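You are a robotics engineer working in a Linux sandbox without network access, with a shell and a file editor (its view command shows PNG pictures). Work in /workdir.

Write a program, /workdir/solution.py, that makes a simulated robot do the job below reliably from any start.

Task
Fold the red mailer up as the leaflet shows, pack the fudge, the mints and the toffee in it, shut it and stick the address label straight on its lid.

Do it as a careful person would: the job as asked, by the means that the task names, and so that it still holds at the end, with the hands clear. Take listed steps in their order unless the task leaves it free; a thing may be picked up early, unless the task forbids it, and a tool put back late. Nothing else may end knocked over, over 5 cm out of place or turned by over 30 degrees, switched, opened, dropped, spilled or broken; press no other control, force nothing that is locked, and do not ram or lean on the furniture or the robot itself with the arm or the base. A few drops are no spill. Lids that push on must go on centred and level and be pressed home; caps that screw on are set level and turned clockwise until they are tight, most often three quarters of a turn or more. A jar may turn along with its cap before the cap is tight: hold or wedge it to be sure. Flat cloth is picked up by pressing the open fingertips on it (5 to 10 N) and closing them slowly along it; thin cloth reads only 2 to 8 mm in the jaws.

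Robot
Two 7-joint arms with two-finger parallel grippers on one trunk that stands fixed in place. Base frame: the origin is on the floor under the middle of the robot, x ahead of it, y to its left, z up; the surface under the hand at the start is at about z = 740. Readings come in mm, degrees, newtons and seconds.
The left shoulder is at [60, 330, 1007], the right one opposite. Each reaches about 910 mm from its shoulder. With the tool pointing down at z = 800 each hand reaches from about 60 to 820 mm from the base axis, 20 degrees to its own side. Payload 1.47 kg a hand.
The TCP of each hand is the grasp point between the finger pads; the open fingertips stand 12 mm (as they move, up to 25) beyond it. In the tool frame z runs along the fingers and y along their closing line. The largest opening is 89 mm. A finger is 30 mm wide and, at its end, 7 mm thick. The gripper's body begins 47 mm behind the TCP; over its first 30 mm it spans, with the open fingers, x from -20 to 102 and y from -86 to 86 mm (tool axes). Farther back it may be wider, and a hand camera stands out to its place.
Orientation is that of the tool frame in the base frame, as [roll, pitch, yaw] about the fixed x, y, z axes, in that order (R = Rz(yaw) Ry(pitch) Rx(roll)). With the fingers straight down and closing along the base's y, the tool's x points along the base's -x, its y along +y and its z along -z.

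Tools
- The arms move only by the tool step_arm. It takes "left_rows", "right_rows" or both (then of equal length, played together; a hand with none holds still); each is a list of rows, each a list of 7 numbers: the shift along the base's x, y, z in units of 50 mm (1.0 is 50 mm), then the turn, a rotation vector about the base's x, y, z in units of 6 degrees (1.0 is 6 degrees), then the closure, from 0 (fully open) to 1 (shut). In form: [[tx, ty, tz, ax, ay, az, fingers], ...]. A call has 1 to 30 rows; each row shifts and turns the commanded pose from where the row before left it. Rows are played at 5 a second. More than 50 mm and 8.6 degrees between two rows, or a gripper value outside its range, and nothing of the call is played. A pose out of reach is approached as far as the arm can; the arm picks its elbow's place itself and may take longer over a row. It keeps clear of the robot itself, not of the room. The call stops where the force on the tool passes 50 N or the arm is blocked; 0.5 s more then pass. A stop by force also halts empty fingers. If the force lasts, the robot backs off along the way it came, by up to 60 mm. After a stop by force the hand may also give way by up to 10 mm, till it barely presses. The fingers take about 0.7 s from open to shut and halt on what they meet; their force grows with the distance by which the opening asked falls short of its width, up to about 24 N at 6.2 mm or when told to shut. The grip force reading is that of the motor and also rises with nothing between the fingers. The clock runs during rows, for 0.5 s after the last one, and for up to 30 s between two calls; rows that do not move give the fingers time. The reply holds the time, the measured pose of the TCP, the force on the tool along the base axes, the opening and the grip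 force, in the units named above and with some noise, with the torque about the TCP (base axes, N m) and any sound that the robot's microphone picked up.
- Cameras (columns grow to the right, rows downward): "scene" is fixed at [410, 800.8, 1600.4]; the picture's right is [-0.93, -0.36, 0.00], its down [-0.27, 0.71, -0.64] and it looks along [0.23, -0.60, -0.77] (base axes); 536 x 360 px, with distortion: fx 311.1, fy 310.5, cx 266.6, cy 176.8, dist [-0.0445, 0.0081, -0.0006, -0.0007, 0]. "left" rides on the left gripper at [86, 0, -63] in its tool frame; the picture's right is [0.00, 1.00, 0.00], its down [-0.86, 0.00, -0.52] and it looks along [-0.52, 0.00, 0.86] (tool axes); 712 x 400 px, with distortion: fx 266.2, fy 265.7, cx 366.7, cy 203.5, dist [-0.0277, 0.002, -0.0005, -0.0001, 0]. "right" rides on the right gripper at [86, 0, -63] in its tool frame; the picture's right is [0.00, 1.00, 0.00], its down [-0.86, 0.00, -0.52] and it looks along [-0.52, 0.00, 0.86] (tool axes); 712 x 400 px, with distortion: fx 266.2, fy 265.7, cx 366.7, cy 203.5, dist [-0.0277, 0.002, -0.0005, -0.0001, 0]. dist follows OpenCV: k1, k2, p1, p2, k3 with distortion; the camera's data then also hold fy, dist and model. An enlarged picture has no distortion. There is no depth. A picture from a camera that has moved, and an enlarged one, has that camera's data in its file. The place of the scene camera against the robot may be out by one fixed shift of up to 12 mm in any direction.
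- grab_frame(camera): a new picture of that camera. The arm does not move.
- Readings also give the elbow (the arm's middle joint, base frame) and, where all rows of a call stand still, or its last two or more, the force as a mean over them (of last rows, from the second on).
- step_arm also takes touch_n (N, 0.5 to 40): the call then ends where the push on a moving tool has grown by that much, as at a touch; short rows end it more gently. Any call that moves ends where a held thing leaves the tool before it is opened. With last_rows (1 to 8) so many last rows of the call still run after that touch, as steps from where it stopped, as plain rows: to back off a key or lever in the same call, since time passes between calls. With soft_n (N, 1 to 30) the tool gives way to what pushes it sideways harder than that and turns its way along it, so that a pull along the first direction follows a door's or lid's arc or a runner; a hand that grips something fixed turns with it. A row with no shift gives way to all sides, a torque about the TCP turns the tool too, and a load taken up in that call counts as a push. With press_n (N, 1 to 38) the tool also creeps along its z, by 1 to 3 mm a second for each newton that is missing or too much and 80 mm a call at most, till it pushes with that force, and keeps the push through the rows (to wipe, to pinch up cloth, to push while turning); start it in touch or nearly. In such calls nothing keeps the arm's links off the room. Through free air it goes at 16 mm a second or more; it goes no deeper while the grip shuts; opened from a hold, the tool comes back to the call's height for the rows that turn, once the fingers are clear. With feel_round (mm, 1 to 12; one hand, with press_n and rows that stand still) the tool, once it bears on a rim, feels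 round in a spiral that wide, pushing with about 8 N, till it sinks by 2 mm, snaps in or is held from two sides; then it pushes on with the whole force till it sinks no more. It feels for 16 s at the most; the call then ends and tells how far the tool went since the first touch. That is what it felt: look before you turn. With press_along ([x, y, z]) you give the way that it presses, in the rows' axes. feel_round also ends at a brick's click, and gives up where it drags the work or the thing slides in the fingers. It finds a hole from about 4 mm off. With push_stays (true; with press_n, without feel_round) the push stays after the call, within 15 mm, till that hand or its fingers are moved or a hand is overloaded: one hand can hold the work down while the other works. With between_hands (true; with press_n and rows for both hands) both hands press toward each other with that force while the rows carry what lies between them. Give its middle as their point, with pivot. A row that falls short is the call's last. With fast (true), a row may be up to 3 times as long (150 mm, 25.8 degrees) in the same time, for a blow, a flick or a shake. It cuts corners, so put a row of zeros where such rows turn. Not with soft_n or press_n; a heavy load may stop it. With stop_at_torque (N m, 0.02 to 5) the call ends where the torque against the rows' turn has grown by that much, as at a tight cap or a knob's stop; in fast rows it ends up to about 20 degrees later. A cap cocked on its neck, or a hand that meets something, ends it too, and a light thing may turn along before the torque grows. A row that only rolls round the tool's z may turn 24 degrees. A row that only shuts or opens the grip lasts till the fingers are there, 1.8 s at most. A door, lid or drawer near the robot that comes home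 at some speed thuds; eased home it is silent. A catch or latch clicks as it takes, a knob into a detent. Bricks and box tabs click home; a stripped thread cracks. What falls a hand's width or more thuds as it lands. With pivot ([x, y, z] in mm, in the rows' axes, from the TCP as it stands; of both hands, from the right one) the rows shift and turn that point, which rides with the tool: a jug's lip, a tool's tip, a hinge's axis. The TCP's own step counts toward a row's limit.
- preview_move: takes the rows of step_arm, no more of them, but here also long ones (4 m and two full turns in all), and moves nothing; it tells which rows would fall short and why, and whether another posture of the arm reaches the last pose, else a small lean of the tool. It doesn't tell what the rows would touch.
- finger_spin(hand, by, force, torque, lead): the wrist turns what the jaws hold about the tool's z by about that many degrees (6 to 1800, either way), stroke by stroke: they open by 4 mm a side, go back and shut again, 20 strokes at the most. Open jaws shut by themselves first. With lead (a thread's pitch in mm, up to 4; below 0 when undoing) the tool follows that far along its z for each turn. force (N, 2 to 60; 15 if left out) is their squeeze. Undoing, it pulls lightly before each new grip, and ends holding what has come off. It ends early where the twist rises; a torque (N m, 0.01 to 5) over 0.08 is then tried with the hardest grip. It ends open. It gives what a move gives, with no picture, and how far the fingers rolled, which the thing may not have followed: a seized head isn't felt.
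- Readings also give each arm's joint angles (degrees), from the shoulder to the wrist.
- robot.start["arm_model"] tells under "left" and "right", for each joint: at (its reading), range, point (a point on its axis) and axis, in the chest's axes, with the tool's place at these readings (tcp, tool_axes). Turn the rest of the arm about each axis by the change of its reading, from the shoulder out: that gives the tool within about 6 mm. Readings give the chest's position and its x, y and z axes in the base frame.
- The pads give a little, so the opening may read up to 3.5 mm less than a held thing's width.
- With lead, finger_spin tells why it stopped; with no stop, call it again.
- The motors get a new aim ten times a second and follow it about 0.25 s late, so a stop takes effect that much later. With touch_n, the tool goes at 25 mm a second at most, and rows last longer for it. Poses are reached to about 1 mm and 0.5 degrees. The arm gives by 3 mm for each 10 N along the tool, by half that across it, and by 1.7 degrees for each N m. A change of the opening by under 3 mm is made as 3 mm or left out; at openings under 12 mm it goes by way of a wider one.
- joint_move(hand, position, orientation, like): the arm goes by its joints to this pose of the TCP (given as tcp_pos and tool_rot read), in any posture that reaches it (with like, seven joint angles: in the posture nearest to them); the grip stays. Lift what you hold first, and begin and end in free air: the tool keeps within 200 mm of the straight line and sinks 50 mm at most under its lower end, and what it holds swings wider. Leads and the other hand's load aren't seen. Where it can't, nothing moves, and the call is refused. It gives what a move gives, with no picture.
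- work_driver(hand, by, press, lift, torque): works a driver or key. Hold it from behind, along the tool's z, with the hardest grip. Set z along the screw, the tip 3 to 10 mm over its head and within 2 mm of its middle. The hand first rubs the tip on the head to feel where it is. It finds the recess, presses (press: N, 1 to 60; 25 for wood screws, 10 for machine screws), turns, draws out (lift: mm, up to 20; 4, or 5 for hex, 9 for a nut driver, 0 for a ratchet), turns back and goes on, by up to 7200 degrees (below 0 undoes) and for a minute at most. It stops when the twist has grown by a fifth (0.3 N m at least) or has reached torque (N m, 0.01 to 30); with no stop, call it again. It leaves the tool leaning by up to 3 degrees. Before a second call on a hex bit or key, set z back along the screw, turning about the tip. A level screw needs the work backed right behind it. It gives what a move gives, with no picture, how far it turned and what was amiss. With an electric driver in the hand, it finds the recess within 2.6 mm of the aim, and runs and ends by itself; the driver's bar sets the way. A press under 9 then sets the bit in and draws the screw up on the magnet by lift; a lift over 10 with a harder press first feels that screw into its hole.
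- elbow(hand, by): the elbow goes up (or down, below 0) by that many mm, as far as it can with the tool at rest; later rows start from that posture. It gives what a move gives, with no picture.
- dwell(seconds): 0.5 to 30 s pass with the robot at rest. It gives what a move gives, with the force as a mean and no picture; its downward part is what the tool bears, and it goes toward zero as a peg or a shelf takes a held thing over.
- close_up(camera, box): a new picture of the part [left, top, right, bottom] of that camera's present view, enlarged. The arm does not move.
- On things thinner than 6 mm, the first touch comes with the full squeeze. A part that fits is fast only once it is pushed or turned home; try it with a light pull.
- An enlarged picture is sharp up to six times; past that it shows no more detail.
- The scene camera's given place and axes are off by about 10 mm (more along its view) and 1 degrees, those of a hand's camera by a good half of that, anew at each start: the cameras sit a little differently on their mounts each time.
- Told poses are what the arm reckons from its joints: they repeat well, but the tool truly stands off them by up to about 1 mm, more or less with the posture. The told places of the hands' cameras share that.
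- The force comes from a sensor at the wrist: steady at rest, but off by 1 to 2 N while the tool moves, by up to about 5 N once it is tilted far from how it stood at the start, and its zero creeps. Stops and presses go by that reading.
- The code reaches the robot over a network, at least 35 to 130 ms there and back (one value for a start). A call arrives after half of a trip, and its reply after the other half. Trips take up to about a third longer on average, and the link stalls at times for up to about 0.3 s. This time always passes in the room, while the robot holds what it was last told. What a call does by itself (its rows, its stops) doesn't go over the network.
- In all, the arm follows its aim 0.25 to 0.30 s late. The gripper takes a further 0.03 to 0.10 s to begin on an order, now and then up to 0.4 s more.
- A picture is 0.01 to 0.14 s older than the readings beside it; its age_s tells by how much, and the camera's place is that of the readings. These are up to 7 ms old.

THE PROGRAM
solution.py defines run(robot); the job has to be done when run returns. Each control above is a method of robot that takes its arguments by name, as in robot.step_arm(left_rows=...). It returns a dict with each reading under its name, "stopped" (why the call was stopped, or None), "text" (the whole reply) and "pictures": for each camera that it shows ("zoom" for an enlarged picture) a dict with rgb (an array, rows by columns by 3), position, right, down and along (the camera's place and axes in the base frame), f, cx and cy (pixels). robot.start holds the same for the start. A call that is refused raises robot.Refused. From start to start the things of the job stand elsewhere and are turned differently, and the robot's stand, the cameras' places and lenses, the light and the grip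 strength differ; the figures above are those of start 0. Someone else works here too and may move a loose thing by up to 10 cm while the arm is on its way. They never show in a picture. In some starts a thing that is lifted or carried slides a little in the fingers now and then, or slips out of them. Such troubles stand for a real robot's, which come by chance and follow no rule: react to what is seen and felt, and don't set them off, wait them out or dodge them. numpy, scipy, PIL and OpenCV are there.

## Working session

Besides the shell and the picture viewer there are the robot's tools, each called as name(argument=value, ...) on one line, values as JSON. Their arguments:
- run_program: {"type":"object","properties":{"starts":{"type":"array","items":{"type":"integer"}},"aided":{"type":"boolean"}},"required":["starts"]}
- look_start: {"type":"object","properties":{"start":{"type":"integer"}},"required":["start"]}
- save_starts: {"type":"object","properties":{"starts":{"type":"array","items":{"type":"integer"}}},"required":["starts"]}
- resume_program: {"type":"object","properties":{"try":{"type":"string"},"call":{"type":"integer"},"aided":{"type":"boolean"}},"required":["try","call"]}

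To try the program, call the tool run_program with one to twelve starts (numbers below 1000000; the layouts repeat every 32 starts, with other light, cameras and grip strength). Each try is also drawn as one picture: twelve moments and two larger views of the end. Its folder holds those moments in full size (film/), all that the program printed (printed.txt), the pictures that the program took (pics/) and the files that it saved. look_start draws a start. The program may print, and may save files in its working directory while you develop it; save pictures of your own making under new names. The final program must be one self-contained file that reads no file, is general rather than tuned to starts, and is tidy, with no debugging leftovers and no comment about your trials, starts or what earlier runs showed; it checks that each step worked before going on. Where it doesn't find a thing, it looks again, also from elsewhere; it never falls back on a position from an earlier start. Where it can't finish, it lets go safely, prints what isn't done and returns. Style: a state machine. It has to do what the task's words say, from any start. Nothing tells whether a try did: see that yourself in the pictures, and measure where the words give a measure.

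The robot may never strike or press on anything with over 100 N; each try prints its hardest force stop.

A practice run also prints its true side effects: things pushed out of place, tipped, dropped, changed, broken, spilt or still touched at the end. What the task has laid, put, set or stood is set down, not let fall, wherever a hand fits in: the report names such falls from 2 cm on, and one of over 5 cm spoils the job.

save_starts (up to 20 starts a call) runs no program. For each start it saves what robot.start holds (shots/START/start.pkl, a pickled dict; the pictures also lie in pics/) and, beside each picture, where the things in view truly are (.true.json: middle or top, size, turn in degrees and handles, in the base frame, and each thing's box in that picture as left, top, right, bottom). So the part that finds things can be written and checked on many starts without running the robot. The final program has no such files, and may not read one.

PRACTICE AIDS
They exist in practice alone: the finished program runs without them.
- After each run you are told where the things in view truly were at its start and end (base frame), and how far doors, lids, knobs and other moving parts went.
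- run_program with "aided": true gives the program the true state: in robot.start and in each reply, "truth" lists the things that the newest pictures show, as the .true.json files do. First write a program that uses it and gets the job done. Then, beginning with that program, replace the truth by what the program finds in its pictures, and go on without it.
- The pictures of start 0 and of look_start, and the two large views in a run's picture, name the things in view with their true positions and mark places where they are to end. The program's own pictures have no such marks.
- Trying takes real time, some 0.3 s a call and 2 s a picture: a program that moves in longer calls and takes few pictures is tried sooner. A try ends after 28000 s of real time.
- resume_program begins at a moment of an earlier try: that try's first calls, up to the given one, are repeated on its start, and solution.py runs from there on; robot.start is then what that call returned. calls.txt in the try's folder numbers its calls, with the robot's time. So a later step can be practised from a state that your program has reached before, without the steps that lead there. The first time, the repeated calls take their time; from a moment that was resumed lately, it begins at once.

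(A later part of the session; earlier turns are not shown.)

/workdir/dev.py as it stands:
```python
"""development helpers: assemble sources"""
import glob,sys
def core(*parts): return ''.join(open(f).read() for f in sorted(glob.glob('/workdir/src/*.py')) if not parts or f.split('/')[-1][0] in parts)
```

```bash
cd /workdir && sed -n 1,400p lib1.py | cut -c1-220 | grep -v '^MODEL' | head -150; cat paths.py | cut -c1-220 | head -150; cat out.sh; cat exp.sh
```

```text
import numpy as np, math, pickle, re
from scipy.spatial.transform import Rotation as Rot
np.set_printoptions(suppress=True,linewidth=200,precision=1)
def Rm(rpy): return Rot.from_euler('xyz',rpy,degrees=True).as_matrix()
def Rv(v): return Rot.from_rotvec(np.radians(np.asarray(v,float))).as_matrix()
def Rz(a): return Rv([0,0,a])
def rv(R): return np.degrees(Rot.from_matrix(R).as_rotvec())
def sind(a): return math.sin(math.radians(a))
def cosd(a): return math.cos(math.radians(a))
def ori(cam,ldir=0,lean=0):
    """camera side towards angle cam; wrist leaning towards angle ldir"""
    return Rv(np.array([-sind(ldir),cosd(ldir),0])*lean)@Rz(cam)@np.diag([1.,-1,-1])
def ext(gap): return 55*math.sqrt(1-((gap-18)/110)**2)-30.55
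HANDS=('left','right'); L,R_=HANDS
class Short(Exception): pass
class B:
    def __init__(s,robot):
        LAST[:]=[s]; s.r=robot; s.last=robot.start; s.p={};s.R={};s.gap={}
        for h in HANDS:
            s.rebase(h,True); s.gap[h]=min(88.7,s.last[h+'_finger_gap'])
            if s.gap[h]<1.0: s.gap[h]=0
        s.T={}; s.o=np.zeros(3); s.F=np.eye(3); s.take(s.last)
    def rebase(s,h,comp=False):
        s.R[h]=Rm(s.last[h+'_tool_rot']); p=np.array(s.last[h+'_tcp_pos'],float)
        if comp:
            f=s.R[h].T@np.array(s.last[h+'_force'])
            if np.linalg.norm(f)>2.5: p=p-s.R[h]@(f*np.array([.15,.15,.33]))
        s.p[h]=p
    def take(s,r):
        s.now={}
        for t in r.get('truth',[]): s.T[t['name']]=t; s.now[t['name']]=t
    def frame(s,c=None,yaw=None):
        t=s.T.get('red mailer')
        c=t['centre'] if c is None else c; yaw=t['yaw'] if yaw is None else yaw
        s.o=np.array([c[0],c[1],740.]); s.F=Rz(yaw); s.yaw=yaw
    def look(s,*cams):
        o={}
        for c in cams:
            r=s.r.grab_frame(camera=c); s.take(r); o.update(s.now)
        s.now=o; s.show()
    only=None
    def show(s):
        print('  TRUTH',' '.join(f"{k[11:].replace('right ','R').replace('left ','L').replace(' ','_')}={t['now']:.0f}" for k,t in sorted(s.now.items()) if 'now' in t and abs(t['now'])>=1 and (s.only is None or k[11:] in
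    def pose(s,tip,R,gap=0,side=0,off=(0,0,0)):
        """tip: box-frame point of the fingertip middle (side 0) or of the pad's edge of finger +-1"""
        Rw=s.F@R
        return (s.o+s.F@np.asarray(tip,float)-Rw@(np.array([0,side*gap/2,ext(gap)])+off),Rw,gap)
    def tip(s,h):
        R=Rm(s.last[h+'_tool_rot']); return s.F.T@(np.array(s.last[h+'_tcp_pos'])+R[:,2]*ext(s.last[h+'_finger_gap'])-s.o)
    def split(s,h,p,R):
        z=-R[:,2]; ax=np.array([-z[1],z[0],0]); n=np.linalg.norm(ax)
        lean=ax/n*math.degrees(math.atan2(n,z[2])) if n>1e-9 else np.zeros(3)
        x=Rv(-lean)@R[:,0]; yaw=math.degrees(math.atan2(x[1],x[0]))
        w=p-150*R[:,2]; az=math.degrees(math.atan2(w[1]-(330 if h=='left' else -330),w[0]-60))+(-12 if h=='left' else 12)
        return lean,(yaw-az+180)%360-180+az
    def between(s,h,a,b,n):
        (p,R,g),(p1,R1,g1)=a,b
        l0,y0=s.split(h,p,R); l1,y1=s.split(h,p1,R1)
        if np.linalg.norm(rv(R1@R.T))<25: y1=y0+(y1-y0+180)%360-180
        return [(p+(p1-p)*t,Rv(l0+(l1-l0)*t)@Rz(y0+(y1-y0)*t)@np.diag([1.,-1,-1]),g+(g1-g)*t) for t in np.arange(1,n+1)/n]
    def count(s,h,a,b,step,turn):
        q=[a]+s.between(h,a,b,8)
        w=max(np.linalg.norm(rv(y[1]@x[1].T)) for x,y in zip(q,q[1:]))*8
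        return max(1,math.ceil(max(np.linalg.norm(b[0]-a[0])/step,w/turn)-1e-3))
    def move(s,left=None,right=None,step=40,turn=8,wait=0,tag='',**kw):
        ways={h:([w] if isinstance(w,tuple) else list(w)) for h,w in zip(HANDS,(left,right)) if w is not None}
        for again in range(12):
            m=max(map(len,ways.values())); path={h:[(s.p[h],s.R[h],s.gap[h])] for h in ways}
            for k in range(m):
                to={h:w[min(k,len(w)-1)] for h,w in ways.items()}
                n=max(s.count(h,path[h][-1],to[h],step,turn) for h in ways)
                for h in ways: path[h]+=s.between(h,path[h][-1],to[h],n)
            rows={}
            for h,q in path.items():
                q+=[q[-1]]*wait
                rows[h]=[[*np.round((y[0]-x[0])/50,6).tolist(),*np.round(rv(y[1]@x[1].T)/6,6).tolist(),float(min(1,max(0,1-y[2]/88.7)))] for x,y in zip(q,q[1:])]
            n=len(rows[h])
            for i in range(0,n,30):
                before=s.last
                r=s.last=s.r.step_arm(**{h+'_rows':v[i:i+30] for h,v in rows.items()},**kw)
                for h in rows: LOG.append((h,before[h+'_joint angles'],rows[h][i:i+30],r[h+'_joint angles'],r['stopped'],r['clock']-before['clock']))
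                notes=[l for l in r['text'].split('\n') if not l.startswith(('left_','right_','chest','clock','left joints','right joints'))]
                notes=[x for x in notes if 'changed by as much' not in x and 'stops so far' not in x]
                lost=any('left the tool' in x for x in notes)
                if notes: print('  NOTE','lost' if lost else [x[:170] for x in notes])
                if any('reach' in x for x in notes): s.say('SHORT'); raise Short()
                if r['stopped']: break
            if not lost: break
            k=i+int(re.search(r'stopped in row (\d+)',r['text']).group(1))
            for h in ways: s.rebase(h); s.gap[h]=path[h][min(k,n)][2]; ways[h]=path[h][min(k,n):max(n-wait,min(k,n))+1]
        for h,q in path.items():
            s.p[h],s.R[h],s.gap[h]=q[-1]
            if r['stopped'] or any('short' in x for x in notes) or 'press_n' in kw or 'soft_n' in kw: s.rebase(h,True)
        if tag: s.say(tag,list(ways))
        return r
    def say(s,tag='',hs=HANDS):
        r=s.last
        print(f"{r['clock']:6.1f} {tag:10s}",' | '.join(f"{h[0]} {s.tip(h)} F{s.F.T@np.array(r.get(h+'_mean force',r[h+'_force']))} g{r[h+'_finger_gap']}" for h in HANDS if h in hs))
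    def by(s,h,d,gap=None,R=None):
        return (s.p[h]+s.F@np.asarray(d,float),s.R[h] if R is None else s.F@R,s.gap[h] if gap is None else gap)
    def touch(s,h,d,n=3,**kw):
        return s.move(**{h:s.by(h,d)},step=4,touch_n=n,tag='touch',**kw)
    def hold(s,h,n=12,rows=6):
        return s.move(**{h:s.by(h,(0,0,0))},wait=rows,press_n=n,push_stays=True,press_along=[0,0,-1],tag='hold')
    def press(s,h,d,n,rows=6):
        return s.move(**{h:s.by(h,(0,0,0))},wait=rows,press_n=n,press_along=[float(x) for x in s.F@np.asarray(d,float)],tag='press')
    def ang(s,*names):
        s.take(s.last); print('     ',' '.join(f"{n}={s.now['red mailer '+n]['now']:.1f}" if 'red mailer '+n in s.now else n+'=?' for n in names))
    def force(s,h): return s.F.T@np.array(s.last.get(h+'_mean force',s.last[h+'_force']))
    def load(s,h,d,n,k=1.8,most=12):
        d=np.asarray(d,float); gone=0
        while gone<most:
            f=-s.force(h)@d
            if f>n*.85: return True
            st=min(3,max(.6,(n-f)/k)); gone+=st
            s.move(**{h:s.by(h,d*st)},wait=2,tag='load')

def run(robot):
    try: go(robot)
    except Short: pass
    if LAST:
        d={k:v for k,v in LAST[0].last.items() if k!='pictures'}; d['truth']=list(LAST[0].T.values())
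        if hasattr(robot,'joint_move'): pickle.dump(d,open('state.pkl','wb')); pickle.dump(LOG,open('log.pkl','wb'))
LAST=[]; LOG=[]
def side_of(R,d): return 1 if (R@[0,1,0])@np.asarray(d,float)>0 else -1
def arc(r,th,u,sg=-1,off=0):
    """point at radius r on the front (sg=-1) or back (sg=1) wall folded by th; off: towards its outer face"""
    return (u,sg*(59+r*cosd(th)+off*sind(th)),1.4+r*sind(th)-off*cosd(th))
def slack(h,p,R):
    z=R[:,2]; d=p-246.8*z-np.array([60,330 if h=='left' else -330,1007]); a=d@z
    return 648.8-math.hypot(a,np.linalg.norm(d-a*z)-76)
def drag(b,c1,yaw1,n=10,U=150,V=0):
    b.take(b.last); b.frame(); c0,yaw0=b.o[:2].copy(),b.yaw
    P=lambda z:dict(left=b.pose((-U,V,z),ori(-90),75),right=b.pose((U,V,z),ori(-90),75))
    b.move(**P(70)); b.move(**P(7))
    b.move(left=b.by(L,(0,0,0)),right=b.by(R_,(0,0,0)),wait=6,press_n=n,tag='press')
    rel={h:(b.F.T@(b.p[h]-b.o),b.F.T@b.R[h]) for h in HANDS}; way={h:[] for h in HANDS}
    for t in np.linspace(0,1,5)[1:]:
        b.frame(c0+(np.array(c1)-c0)*t,yaw0+(yaw1-yaw0)*t)
        for h in HANDS: way[h].append((b.o+b.F@rel[h][0],b.F@rel[h][1],75))
    b.move(**way,step=10,turn=3,press_n=n,wait=2,tag='drag')
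    b.move(**P(90))
    b.look('left')

def turned(b,pose,point,axis,ang):
    """pose turned about the box-frame axis through the box-frame point"""
    Q=Rv(b.F@np.asarray(axis,float)*ang); c=b.o+b.F@np.asarray(point,float)
    return (c+Q@(pose[0]-c),Q@pose[1],pose[2])
def seen(b,*names):
    for c in ('left','right','scene'):
def tool(cam,lu=0,lv=0): return Rv([-lv,lu,0])@Rv([0,0,cam])@np.diag([1.,-1,-1])
FING=np.array([[i*x,j*y,z] for x,y,z in [(15,6.5,0),(15,6.5,-25),(9,13,-8.5),(9,13,-25)] for i in (1,-1) for j in (1,-1)])
MIR=np.diag([-1.,1,1])
def mirror(s,pose):
    tip,R,gap=pose
    return (np.asarray(tip,float),R,gap) if s>0 else (MIR@tip,MIR@R@np.diag([1.,-1,1]),gap)
def against(c,n,R):
    n=np.asarray(n,float); return np.asarray(c,float)+n*(1.35-(FING@R.T@n).min())
def earpose(sg,phi):
    I=lambda x,y:float(np.interp(phi,x,y))
    if sg>0:
        R=tool(-90,I([40,90,130,170],[52,32,16,8]),I([20,60,100,170],[0,-8,-15,-23])); r=I([0,60,120],[42,36,34]); z=I([40,110],[13,15])
    else: R=tool(-90,I([60,130],[20,10]),0); r=36; z=12
    c,s=cosd(phi),sind(phi)
    return against([99.8+r*c,sg*(60-r*s),z],[s,sg*c,0],R),R,0
def chainpose(th,v=-15):
    R=tool(-90,np.interp(th,[45,90],[45,8])); c,s=cosd(th),sind(th)
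    return np.array([103.2+106*c,v,1.4+106*s])+np.array([s,0,-c])*np.interp(th,[45,90],[9,12]),R,0
def rollpose(u,z,gap=62,v=-12):
    """u,z: the inner finger's pad edge"""
    return np.array([u+gap/2,v,z]),tool(-90,0,-6),gap
def M(b,s,pose): return b.pose(*mirror(s,pose))
def grip_front(b,h,u=50):
    s=1 if h==R_ else -1; R=tool(0,20)
    b.move(**{h:[M(b,s,(np.array([u+30,-63,110]),R,36)),M(b,s,(np.array([u,-61,21]),R,36))]})
    b.move(**{h:M(b,s,(np.array([u,-59,20]),R,0))},step=1,wait=3,tag='grip')
def ears(b,h,top=176):
    s=1 if h==R_ else -1; P=lambda p:M(b,s,p); sh=lambda p,d:(p[0]+d,p[1],p[2])
    a=earpose(1,-55)
    b.move(**{h:[P(sh(a,(110,0,90))),P(sh(a,(70,0,10))),P(a)]},tag='back0')
    b.move(**{h:[P(earpose(1,p)) for p in list(range(-30,top-5,15))+[top]]},step=12,wait=2,tag='back1'); b.look(other(h))
    e=earpose(1,80)
    b.move(**{h:[P(earpose(1,p)) for p in (160,140,120,100,80)]+[P(sh(e,(25,0,10))),P(sh(e,(45,-30,85)))]},step=20); b.look(other(h))
    a=earpose(-1,-62)
    b.move(**{h:[P(sh(a,(20,0,75))),P(a)]},tag='front0')
    b.move(**{h:[P(earpose(-1,p)) for p in list(range(-30,top-5,15))+[top]]},step=12,wait=2,tag='front1'); b.look(other(h))
    e=earpose(-1,80)
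    b.move(**{h:[P(earpose(-1,p)) for p in (160,140,120,100,80)]+[P(sh(e,(25,0,10))),P(sh(e,(100,0,60)))]},step=20); b.look(other(h))
def side_wall(b,h):
    s=1 if h==R_ else -1; o=other(h); P=lambda p:M(b,s,p); sh=lambda p,d:(p[0]+d,p[1],p[2])
    level=(b.p[o],b.R[o],0); tilt=turned(b,level,(-s*103,0,0),(0,-s,0),6)
    a=chainpose(10)
    b.move(**{h:[P(sh(a,(50,0,50))),P(sh(a,(35,0,-1)))],o:tilt})
    b.move(**{h:[P(sh(a,(0,0,-1))),P(chainpose(15)),P(chainpose(25))],o:[tilt,tilt,level]},step=15)
    b.move(**{h:[P(chainpose(t)) for t in (35,45,55,65,75,85,90)]+[P(rollpose(112,106))]},step=20,wait=1,tag='up')
    b.move(**{h:[P(rollpose(*p)) for p in [(100,105),(85,101),(72,92),(62,80),(56,66)]]},step=10,wait=1,tag='over'); b.look(o)
    W=lambda u,z,g:P((np.array([u,22,z]),tool(-90,0,-40),g))
    b.move(**{h:[P(rollpose(54,45)),W(86,30,62)]},step=10,wait=1,tag='down'); b.look(o)
    latch(b,h)
def latch(b,h):
    s=1 if h==R_ else -1; o=other(h); P=lambda p:M(b,s,p)
    W=lambda u,z,g:P((np.array([u,22,z]),tool(-90,0,-40),g))
    b.move(**{h:[W(90,31,45),W(96,32,28),W(99.8,33,15)]},step=3,wait=1,tag='in'); b.look(o)
    for n in (12,16,10,20):
        b.move(**{h:W(99.8,33,15)},wait=1)
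        r=b.move(**{h:W(99.8,33,0)},wait=3,tag='pinch'); b.look(o); t=r['text']
        r=b.press(h,(0,0,-1),n); b.look(o); t+=r['text']
        r=b.move(**{h:b.by(h,(0,0,0),15)},wait=5,press_n=n,press_along=[0,0,-1],tag='ease'); b.look(o); t+=r['text']
        if 'click' in t: break
    b.move(**{h:W(99.8,30,26)},wait=2); b.move(**{h:[P((np.array([99.8,-20,80]),tool(-90,0,-40),26)),P((np.array([100,-40,130]),tool(-90,0,-10),26))]}); b.look(h)
def let_go(b,h):
    s=1 if h==R_ else -1
    b.move(**{h:b.by(h,(0,0,0),30)},wait=2); b.move(**{h:[b.by(h,(s*30,0,90),30),M(b,s,(np.array([240,0,130]),tool(-90,20),0))]})
def back2(b,target=166):
    RA=ori(90,0,45); R2=ori(90)
    W=[(156,142),(108,157),(68,160),(34,155),(8,148),(-17,138)]
    b.move(right=[b.pose((70,v,z),RA,0) for v,z in W],step=15,tag='w')
    b.move(right=b.pose((40,47,46),R2,0),step=8,tag='slide')
    overfold(b,R_,1,40,R2,target)
    b.move(right=[wallpose(b,1,t,54,40,R2) for t in (150,135,120,105)]+[b.pose((60,110,60),R2,0),b.pose((120,125,130),R2,0),b.pose((240,110,150),R2,0)],step=12); b.look('right')
def front2(b,target=166):
    RH=tool(-90,-15,-10); U=45
    b.move(left=[b.by(L,(0,0,90)),b.pose((-60,-15,90),RH,0),b.pose((-45,-5,20),RH,0)],right=[b.pose((240,-40,150),ori(0),0),b.pose((U+30,-140,110),ori(0,-90,25),0)]); b.look('left','right'); b.frame()
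    b.move(left=b.pose((-45,21,11),RH,0))
    b.hold(L,25)
    def scoop(th,pre):
        lam=25; a=np.array([0,-sind(lam),cosd(lam)]); n=np.array([0,cosd(lam),sind(lam)])
        return b.pose(np.array(arc(58,th,U,-1,1.4))-15*a-(6.5-pre)*n,ori(0,-90,lam),0)
    b.move(right=[scoop(0,-10),scoop(0,0)],step=20,tag='scoop')
    b.move(right=[scoop(t,np.interp(t,[0,4,25,45],[0,3,3,0])) for t in (4,8,12,20,30,40,50,60)],step=4,wait=1,tag='s'); b.look('right')
    def push(th):
        lam=max(0,25-(th-65)*.7); p=np.array(arc(np.interp(th,[65,110],[43,50]),th,U,-1,1.4))
        return b.pose(p-6.5*np.array([0,cosd(lam),sind(lam)]),ori(0,-90,lam),0)
    b.move(right=[push(t) for t in range(70,131,10)],step=6,wait=1,tag='p'); b.look('right'); b.frame()
    def at(c): 
        p=np.array(arc(50,min(c,160),U,-1,1.4)); return b.pose(p+[0,-5,1-max(0,c-160)*.85],ori(0),0)
    c=150
    for i in range(9):
        b.move(right=at(c),step=4,wait=1)
        t=b.tip(R_); th=180-math.degrees(math.atan2(t[2]-3.9,59+t[1]+5))
        print('   over',round(c),round(th,1),b.force(R_),end=''); b.look('right')
        if th>target-1 or b.force(R_)[2]>34: break
        c+=min(12,(target-th)*1.3)
    b.move(right=[at(t) for t in (150,135,120,105,90)]+[b.pose((U,-90,60),ori(0),0),b.pose((U+60,-90,120),ori(0),0)],step=12); b.look('right')
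def nudge(b,h):
    s=1 if h==R_ else -1; R=tool(-90,30,0)
    b.move(**{h:[M(b,s,(np.array(p,float),R,0)) for p in ((210,40,110),(190,100,130),(125,100,135),(125,50,135))]},step=30,wait=2,tag='nudge'); b.look(other(h))
    b.move(**{h:[M(b,s,(np.array(p,float),R,0)) for p in ((125,95,135),(200,90,130))]},step=30); b.look(other(h))
def pack(b,name,u):
    t=b.T[name]; c=np.array([*t['centre'][:2],740.]); h=L if c[1]>b.o[1] else R_
    cam=t['yaw'] if cosd(t['yaw'])<0 else t['yaw']+180
    R=ori(cam,cam,10); at=lambda z,g:(c+[0,0,z]-R[:,2]*ext(g),R,g)
    b.move(**{h:[at(110,80)]}); b.look(h); t=b.T[name]; c[:2]=t['centre'][:2]
    b.move(**{h:[at(30,70),at(5.5,70)]},step=25)
    w=t['size'][1]
    b.move(**{h:at(5.5,w)},wait=1); b.move(**{h:at(5.5,w)[:2]+(0,)},wait=2,tag='grip')
    up=b.p[h]+[0,0,80]
    b.move(**{h:(up,b.R[h],0)},wait=3,tag='lift')
    P=lambda z,g:b.pose((u,3,z),tool(-90,0,-10),w)[:2]+(g,)
    far=b.pose((np.sign(b.F.T@(c-b.o))[0]*210,-25,90),tool(-90,0,-10),w)[:2]+(0,)
    b.move(**{h:[far,P(90,0)]},step=30,tag='over'); b.move(**{h:P(25,0)},step=25)
    b.move(**{h:P(4,0)},step=4,touch_n=4,tag='down'); b.move(**{h:b.by(h,(0,0,0),w+6)},wait=2); b.move(**{h:b.by(h,(0,-10,90))},step=25)
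    b.look(h); print(b.T[name]); return h
def away(b,h):
    s=1 if h==R_ else -1; b.move(**{h:M(b,s,(np.array([240,-20,150]),tool(-90,10),0))})
def spread(b,h):
    R=tool(-90,0,-10)
    b.move(**{h:[b.pose((0,3,70),R,0),b.pose((0,3,15),R,0)]},step=25)
    b.move(**{h:[b.pose((0,3,15),R,14),b.pose((0,3,9),R,30),b.pose((0,3,9),R,46),b.pose((0,3,9),R,62)]},step=3,wait=2,tag='spread')
    b.move(**{h:b.pose((0,3,9),R,50)},wait=1); b.move(**{h:b.pose((0,-5,100),R,50)}); b.look(h)
def hold_flap(b,h):
    s=1 if h==R_ else -1; R=tool(0,20)
    b.move(**{h:[M(b,s,(np.array([150,40,250]),R,60)),M(b,s,(np.array([30,59,250]),R,60)),M(b,s,(np.array([10,59,183]),R,50))]})
    b.move(**{h:M(b,s,(np.array([10,59,183]),R,0))},wait=3,tag='flapgrip')
def wing(b,h,top=176):
    s=1 if h==R_ else -1; P=lambda p:M(b,s,(p[0]+[-8.3,-1,105],p[1],p[2])); sh=lambda p,d:(p[0]+d,p[1],p[2])
    a=earpose(1,-35)
    b.move(**{h:[P(sh(a,(110,-20,20))),P(sh(a,(70,0,0))),P(a)]},tag='wing0')
    b.move(**{h:[P(earpose(1,p)) for p in range(-20,101,15)]},step=12,wait=1,tag='wing1'); b.look(other(h),'scene')
    b.move(**{h:[P(earpose(1,p)) for p in list(range(115,top-5,15))+[top]]},step=12,wait=2,tag='wing2'); b.look(other(h),'scene')
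    e=earpose(1,75)
    b.move(**{h:[P(earpose(1,p)) for p in (160,140,120,100,75)]+[P(sh(e,(25,0,0))),P(sh(e,(100,-20,20)))]},step=20); b.look(h,'scene')
def drop_flap(b,h):
    s=1 if h==R_ else -1
    b.move(**{h:b.by(h,(0,0,0),50)},wait=2); b.move(**{h:[b.by(h,(s*25,0,70),50),M(b,s,(np.array([220,30,230]),tool(0,20),0))]})
def backstop(b,h):
    s=1 if h==R_ else -1; R=tool(90,35,25)
    b.move(**{h:[M(b,s,(np.array([200,120,110]),R,50)),M(b,s,(np.array([40,110,45]),R,50)),M(b,s,(np.array([0,79,36]),R,50))]},tag='stop')
def flappose(lid,flap,r=36):
    a=lid+flap; n=np.array([0,cosd(a),sind(a)]); R=tool(0,np.interp(a,[0,90],[25,10]),np.interp(a,[0,100,160],[5,0,-15]))
    c=np.array([5,59-114.3*sind(lid)-r*sind(a),59.7+114.3*cosd(lid)+r*cosd(a)])
    return against(c,n,R),R,0
TUCK=[(85,17),(86,35),(84,55),(81,70),(77,80),(73,86),(69,90),(65,94),(61,97),(59,100),(59,108),(63,108),(67,107),(69,106)]
def tuck(b,h):
    s=1 if h==R_ else -1; P=lambda l,f:M(b,s,flappose(l,f)); sh=lambda p,d:(p[0]+d,p[1],p[2])
    a=flappose(0,0)
    b.move(**{h:[M(b,s,sh(a,(10,-10,45))),M(b,s,sh(a,(5,12,40))),M(b,s,sh(a,(0,8,0)))]},step=20,tag='behind')
    b.move(**{h:[P(*c) for c in [(0,0),(15,3),(30,6),(45,9),(60,12),(75,15)]]},step=12,wait=1,tag='lid'); b.look(other(h),'scene')
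    for c in TUCK:
        b.move(**{h:P(*c)},step=5,wait=1,tag=str(c)); b.look(h,'scene')
#!/bin/bash
d=$(ls -d /workdir/runs/* | tail -1); [ -n "$1" ] && d=$(ls -d /workdir/runs/$(printf %03d $1)_*); echo $d; date +%T; cut -c1-${2:-260} $d/printed.txt
#!/bin/bash
cat > body.py; cat lib1.py paths.py body.py > solution.py; date +%T; python3 dry.py ${1:-0} 2>&1 | tail -12
```

View /workdir/pics/top0.png

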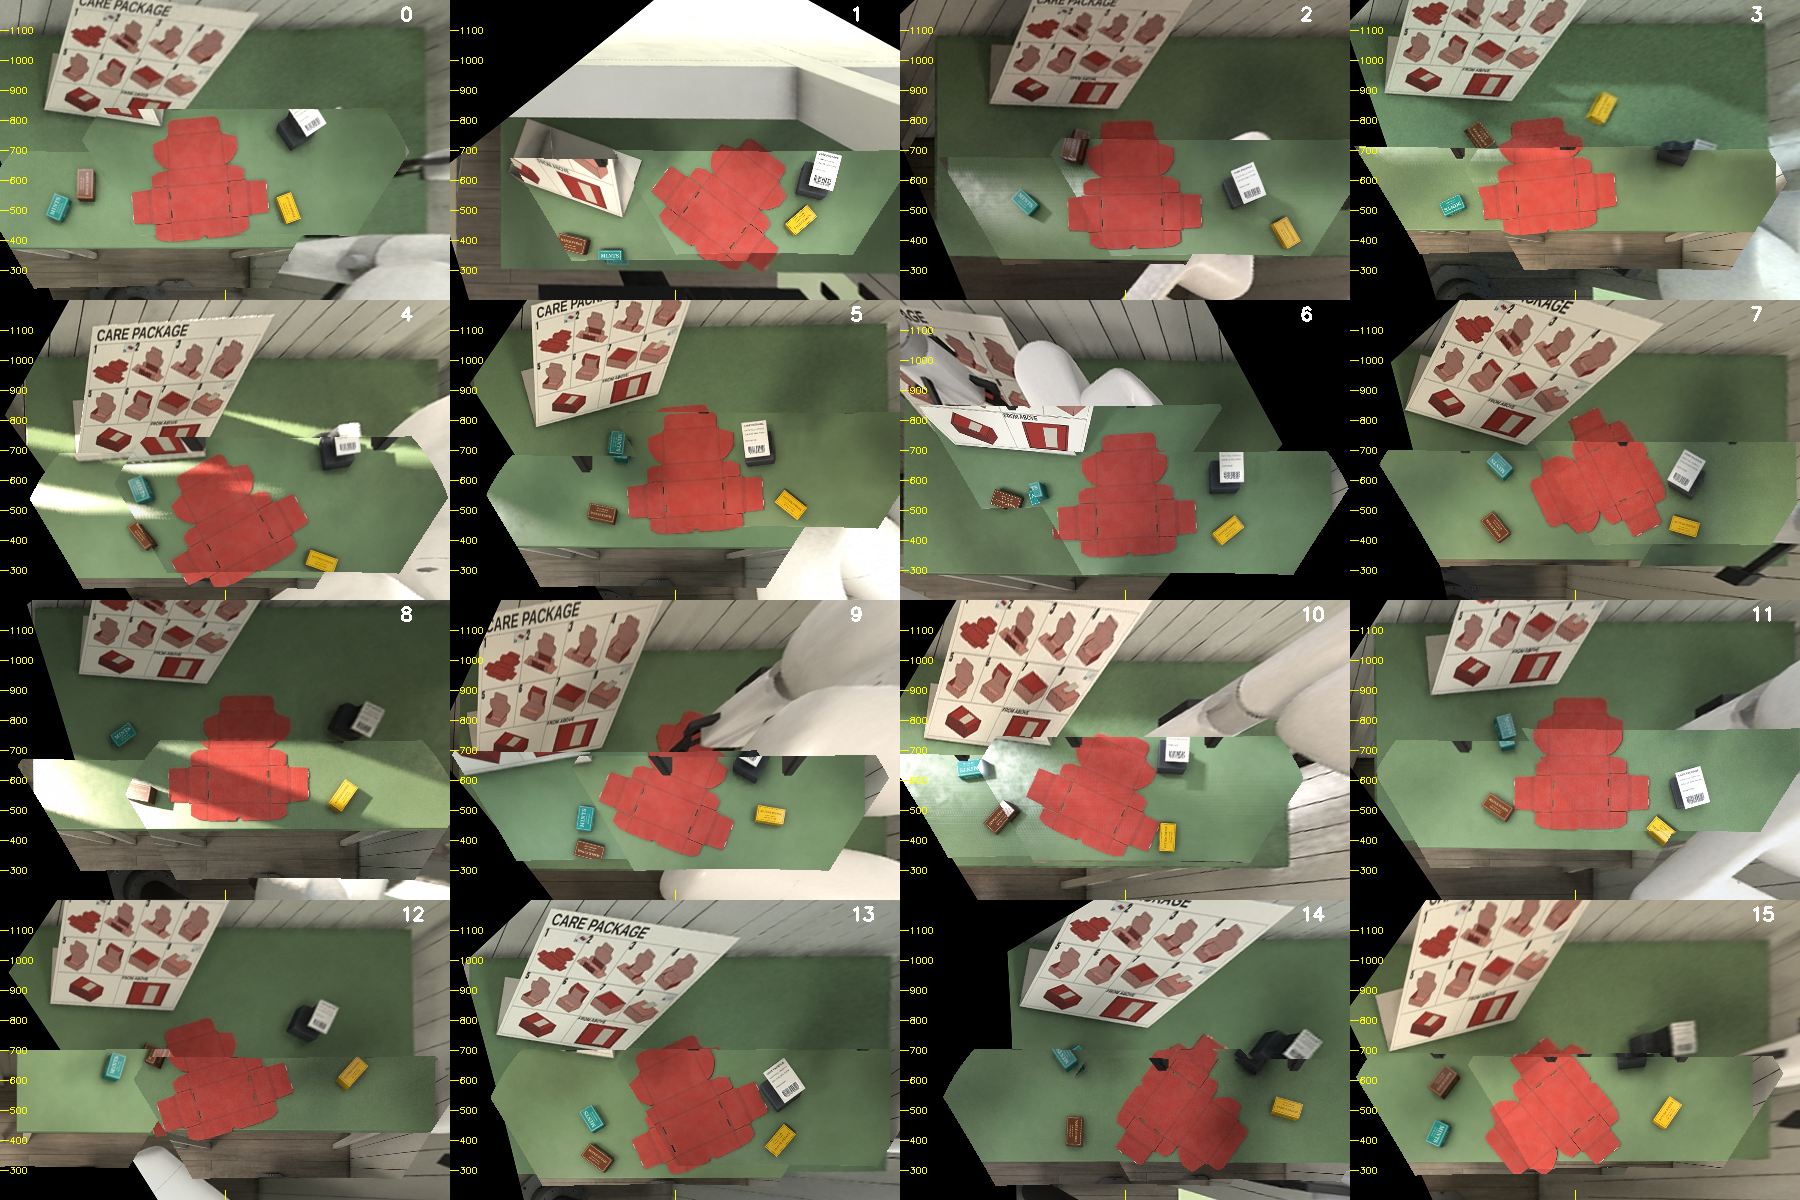

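View /workdir/pics/top1.png

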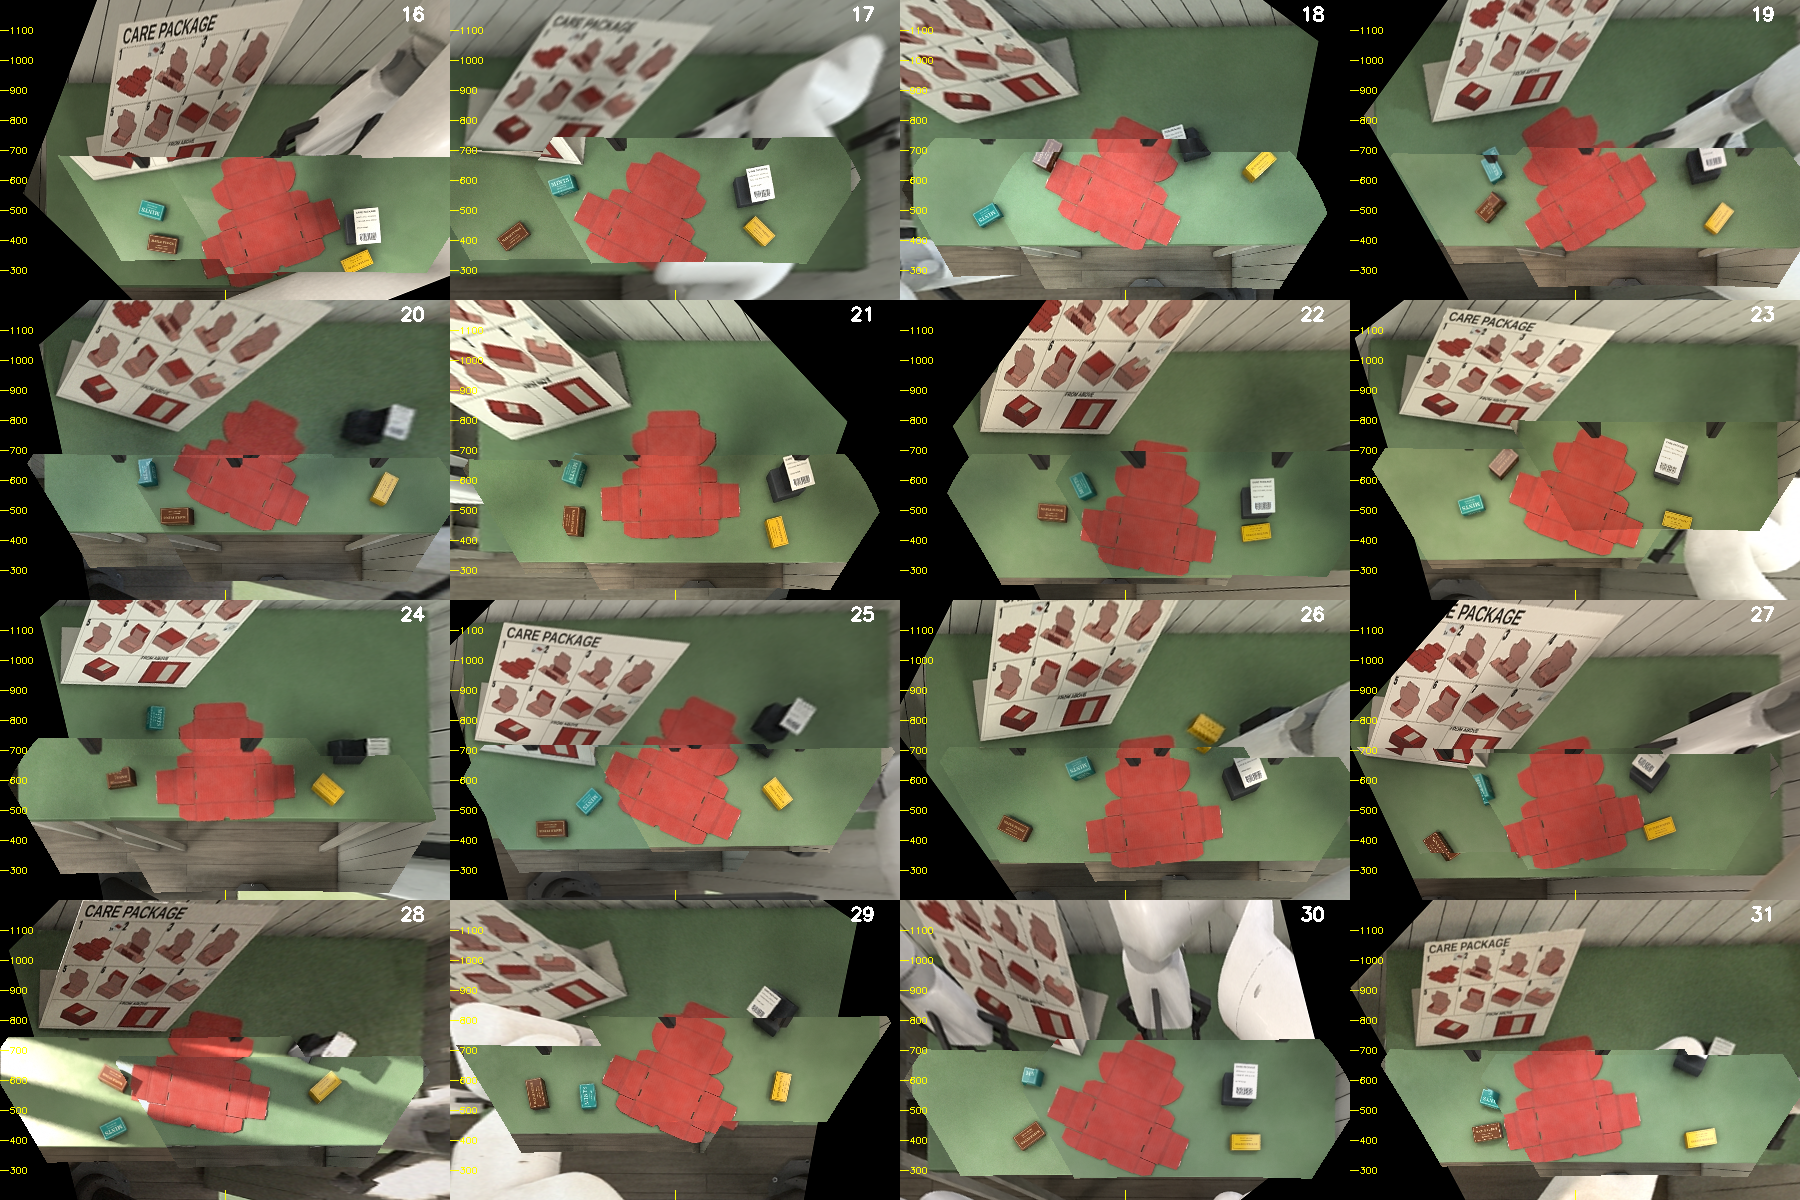

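```bash
cd /workdir && python3 margins.py; cat geo.py | head -60; cat dry.py | head -80
```

```text
right hand; x (350, 400, 450, 500, 550) each y (-150, -100, -50, 0, 50, 100, 150)
watch      30 30 30 30 30 30 30 | 30 30 30 30 30 30 30 | 30 30 30 30 30 30 30 | 30 30 30 30 30 30 30 | 30 30 30 30 30 30 30
watchH     30 30 30 30 30 30 30 | 30 30 30 30 30 30 30 | 30 30 30 30 30 30 30 | 30 30 30 30 30 30 30 | 30 30 30 30 30 30 30
seesaw     -9  3 -9 11 14 15  8 | -9 -9 12 16 16  9  2 | -9 11 12 15 12 12  7 | 12 15 15 17 15  9  3 | 16 12 17 17 12  9  8
lift       30 29 29 30 30 30 30 | 30 30 30 30 30 30 30 | 30 30 30 30 30 30 30 | 30 30 30 30 30 30 28 | -9 -3 16 15  5 -9 -9
chainhold  24 23 22 22 24 28 30 | 25 30 30 30 30 30 30 | 25 30 30 30 30 30 30 | 23 29 30 30 30 30 30 | 23 26 30 30 30 30 30
back       20 19 19 21 25 30 28 | 29 28 28 30 30 30 25 | 30 30 30 30 30 30 21 | 30 30 30 30 30 28 18 | 16 26 30 30 29 22 -9
floor      14 17 21 27 30 17 20 | 23 26 29 30 30 20 20 | 30 30 30 30 30 19 20 | 30 30 30 30 27 17 18 | 30 30 30 30 24 15 14
front25    -9 -9 -3 13 21 13  6 | -9 -9 -9 -9 -9 -9  4 | -9 -9 -9  3 14  8  2 | -9 -9 -9  0 11  6  2 | -9 -9 -9 -2  5  4  4
front15    -9 -9 -9  6 23 -9 -1 | -9 -9 -9 -9  0 13  6 | -9 -9 -9  0  3  5  8 |  0  9 12 12 13 15  8 | 12 14 18 20 17 15 14
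grip       11 12 14 19 23 25 25 | 21 18 22 26 29 30 29 | 28 27 30 30 30 30 28 | 30 30 30 30 30 30 30 | 30 30 30 30 30 30 30
ears       -9 -8 -3  5 13  9 12 |  9 11 13 17 21 11 11 |  7 11 15 19 22  9 10 |  4  8 12 15 17  9  7 |  1  5  8 11 14 10  4
side       -9 -9  3 12 19  4  0 | -9  1 11 17 20  7  1 |  6 11 16 21 19  9  2 |  6 10 15 20 17 11  2 |  4  9 13 18 15 12  1
pack       13 13 14 14 16 18  9 | 22 22 23 19 20 14  8 | 30 30 24 20 17 10  8 | 30 30 22 18 12  8  8 | 30 28 19  9  8  8  7
wing       14 16 17 15 15 19 14 | 14 18 22 24 24 22 13 | 12 16 20 24 28 20 12 | 10 13 17 21 24 20 11 | 11 14 16 18 20 16  8
kink       18 19 22 19 19  5 23 | 24 23 20 17  5 24 23 | 26 22 19 18 20 22 25 | 27 23 22 21 23 25 26 | 30 29 28 27 28 27 29
stop       30 30 30 30 30 30 30 | 30 30 30 30 30 30 30 | 30 30 30 30 30 30 30 | 26 30 30 30 30 28 12 | -9 -9 -9 -9 -9 -9 -9
tuck       13 19 25 30 30 30 30 | 21 26 30 30 30 30 30 | 30 30 30 30 30 30 30 | 30 30 30 30 30 30 20 | 30 30 30 30 30 11 -9
lay45      -9 -4 12 19 15 12  8 | -9  4 12 13 14  9  4 |  3 13 13 12  8  4  0 | -9 -9  0  4  2 -2 -3 | -9 -9 -9  0 -9 -9 -9
lay35      -9  0 14 23 19 14 10 | -2 10 15 19 15  9  7 | 11 12 12 15  6  6  5 |  8  8  0 -9 -9 -9  4 | -9 -9  2  9 14  7  0
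smooth     26 30 30 30 30 19 10 | 30 30 30 30 27 17  8 | 30 30 30 30 23 14  8 | 30 30 30 27 18  9  8 | 30 30 28 21 12  8  8
"""offline clearance model: gripper (boxes) against the mailer's panels (point clouds), in the box frame"""
import numpy as np, math, cv2
from scipy.spatial.transform import Rotation as Rot
def Rv(v): return Rot.from_rotvec(np.radians(np.asarray(v,float))).as_matrix()
def ext(gap): return 55*math.sqrt(1-((gap-18)/110)**2)-30.55
def tool(cam,lu=0,lv=0): return Rv([-lv,lu,0])@Rv([0,0,cam])@np.diag([1.,-1,-1])
def fill(poly,st=3):
    poly=np.array(poly,'f4'); lo,hi=poly.min(0),poly.max(0)
    g=np.stack(np.meshgrid(np.arange(lo[0],hi[0],st*1.5),np.arange(lo[1],hi[1],st*1.5)),-1).reshape(-1,2)
    g=[p for p in g if cv2.pointPolygonTest(poly,(float(p[0]),float(p[1])),False)>=0]
    for a,b in zip(poly,np.roll(poly,-1,0)): g+=list(np.linspace(a,b,int(np.linalg.norm(b-a)/2)+2))
    return np.array(g)
SH={ # (along hinge, away from hinge)
 'base':[(-103.2,-59),(103.2,-59),(103.2,59),(-103.2,59)],
 'wall':[(-99.8,0),(99.8,0),(99.8,58),(-99.8,58)],
 'ear':[(3,0),(56,0),(56,40),(44,54),(3,54)],
 'lid':[(-91.5,0),(91.5,0),(91.5,114.3),(-91.5,114.3)],
 'wing':[(3,0),(106,0),(101,30),(89,48),(49,48)],
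 'flap':[(-86,0),(86,0),(84,35),(68,51.4),(-68,51.4),(-84,35)],
 'outer':[(-60,0),(60,0),(60,58),(-60,58)],'top':[(-57,0),(57,0),(57,6.8),(-57,6.8)],
 'inner':[(-55,0),(55,0),(52,57),(38,57),(38,60),(-38,60),(-38,57),(-52,57)]}
PT={k:fill(v) for k,v in SH.items()}
def cs(a): return math.cos(math.radians(a)),math.sin(math.radians(a))
def frames(A):
    """name -> (shape, origin, along, away)"""
    g=lambda k:A.get(k,0); U,V,Z=np.eye(3); out={'base':('base',1.4*Z,U,V)}
    def fold(d,n,a): c,s=cs(a); return c*d+s*n,c*n-s*d
    for nm,sg in (('front',-1),('back',1)):
        o=np.array([0,sg*59,1.4]); d,n=fold(sg*V,Z,g(nm)); out[nm]=('wall',o,U,d)
        for sn,s in (('L',-1),('R',1)):
            out[sn+nm]=('ear',o+s*99.8*U,d,fold(s*U,n,g(sn+nm))[0])
    o=o+58.3*d; d,n=fold(d,n,g('lid')); out['lid']=('lid',o,U,d)
    out['flap']=('flap',o+114.3*d,U,fold(d,n,g('flap'))[0])
    for sn,s in (('L',-1),('R',1)):
        out[sn+'wing']=('wing',o+s*91.5*U,d,fold(s*U,n,g(sn+'wing'))[0])
        p=np.array([s*103.2,0,1.4]); e,m=s*U,Z
        for k,l in (('outer',58),('top',6.8),('inner',57)):
            e,m=fold(e,m,g(sn+k)); out[sn+k]=(k,p,V,e); p=p+l*e
    return out
def panels(A): return {k:o+PT[s][:,:1]*a+PT[s][:,1:]*b for k,(s,o,a,b) in frames(A).items()}
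def parts(gap):
    """name, centre, axes, half sizes in the tool frame, origin at the fingertip middle"""
    e=ext(gap); I=np.eye(3); P=[]
    def box(n,x,y,z): P.append((n,np.array([sum(x),sum(y),sum(z)])/2-[0,0,e],I,np.abs([x[1]-x[0],y[1]-y[0],z[1]-z[0]])/2))
    def bar(n,a,b,w,h,ax):
        a,b=np.array(a,float),np.array(b,float); d=b-a; l=np.linalg.norm(d); d/=l
        P.append((n,(a+b)/2-[0,0,e],np.stack([ax,np.cross(d,ax),d],1),np.array([w,h,l/2+h*.5])))
    el=[np.interp(gap,[0,30,60,88.7],v) for v in ([47,60,73,82],[-43,-50,-60,-72])]
    for s in (-1,1):
        box('pad',(-15,15),(s*gap/2,s*(gap/2+6.5)),(e-41,e))
        box('pad',(-9,9),(s*(gap/2+6.5),s*(gap/2+13)),(e-45,e-8.5))
        k=(0,s*(gap/2+9),e-46)
        bar('link',k,(0,s*el[0],el[1]),13,7,I[0]); bar('link',(0,s*el[0],el[1]),(0,s*42,-85),13,7,I[0]); bar('link',k,(0,s*(14+gap*.15),-60),13,6,I[0])
    box('body',(-24,24),(-52,52),(-48,-80)); box('body',(-31,31),(-52,52),(-80,-120)); box('body',(-38,38),(-48,48),(-120,-165))
    box('wrist',(-42,42),(-42,42),(-165,-290)); box('block',(-60,-30),(-21,21),(-128,-84))
    bar('cam',(101,0,-92),(88,0,-70),15,14,I[1]); bar('cam',(36,0,-126),(95,0,-90),6,6,I[1])
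    return P
def corners(c,A,h): return c+(np.array([[i,j,k] for i in(-1,1) for j in(-1,1) for k in(-1,1)])*h)@A.T
def cloud(tip,R,gap):
    g=np.linspace(-1,1,7); G=np.stack(np.meshgrid(g,g,g),-1).reshape(-1,3); G=G[np.abs(G).max(1)==1]
"""dry run of solution.py on a kinematic stand-in: reports reach slack; usage dry.py [start | state.pkl]"""
import sys,pickle,json,numpy as np,importlib.util,io,contextlib
from scipy.spatial.transform import Rotation as Rot
spec=importlib.util.spec_from_file_location('s','solution.py'); S=importlib.util.module_from_spec(spec); spec.loader.exec_module(S)
class Fake:
    class Refused(Exception): pass
    def __init__(s,a):
        if a.isdigit():
            s.start=pickle.load(open(f'shots/{a}/start.pkl','rb')); T={}
            for c in ('scene','left','right'):
                for t in json.load(open(f'shots/{a}/pics/000_{c}.true.json'))['things']: T[t['name']]=t
            s.start['truth']=list(T.values())
        else: s.start=pickle.load(open(a,'rb'))
        s.st=dict(s.start); s.n=0; s.st['stopped']=None; s.st['text']=''; s.worst={}
    def step_arm(s,**k):
        s.n+=1; n=0
        for h in ('left','right'):
            rows=k.get(h+'_rows')
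            if rows is None: continue
            n=len(rows); p=np.array(s.st[h+'_tcp_pos'],float); R=S.Rm(s.st[h+'_tool_rot']); w=1e9
            for r in rows:
                assert np.linalg.norm(r[:3])<=1.001 and np.linalg.norm(r[3:6])*6<=8.61,r
                p=p+50*np.array(r[:3]); R=S.Rv(6*np.array(r[3:6]))@R; w=min(w,S.slack(h,p,R))
            if w<25: print(f'call {s.n} {h} slack {w:.0f} at {p.round()}',file=sys.stderr)
            s.st[h+'_tcp_pos']=list(p); s.st[h+'_tool_rot']=list(Rot.from_matrix(R).as_euler('xyz',degrees=True)); s.st[h+'_finger_gap']=round(88.7*(1-rows[-1][6]),1)
            s.st[h+'_force']=[0,0,0]; s.st.pop(h+'_mean force',None)
        s.st['clock']+=n*.2+.6
        return dict(s.st)
    def grab_frame(s,**k): s.n+=1; return dict(s.st)
    close_up=dwell=grab_frame
f=Fake(sys.argv[1] if len(sys.argv)>1 else '0')
with contextlib.redirect_stdout(io.StringIO()): S.run(f)
print('dry ok: calls',f.n,'clock',round(f.st['clock']))
```

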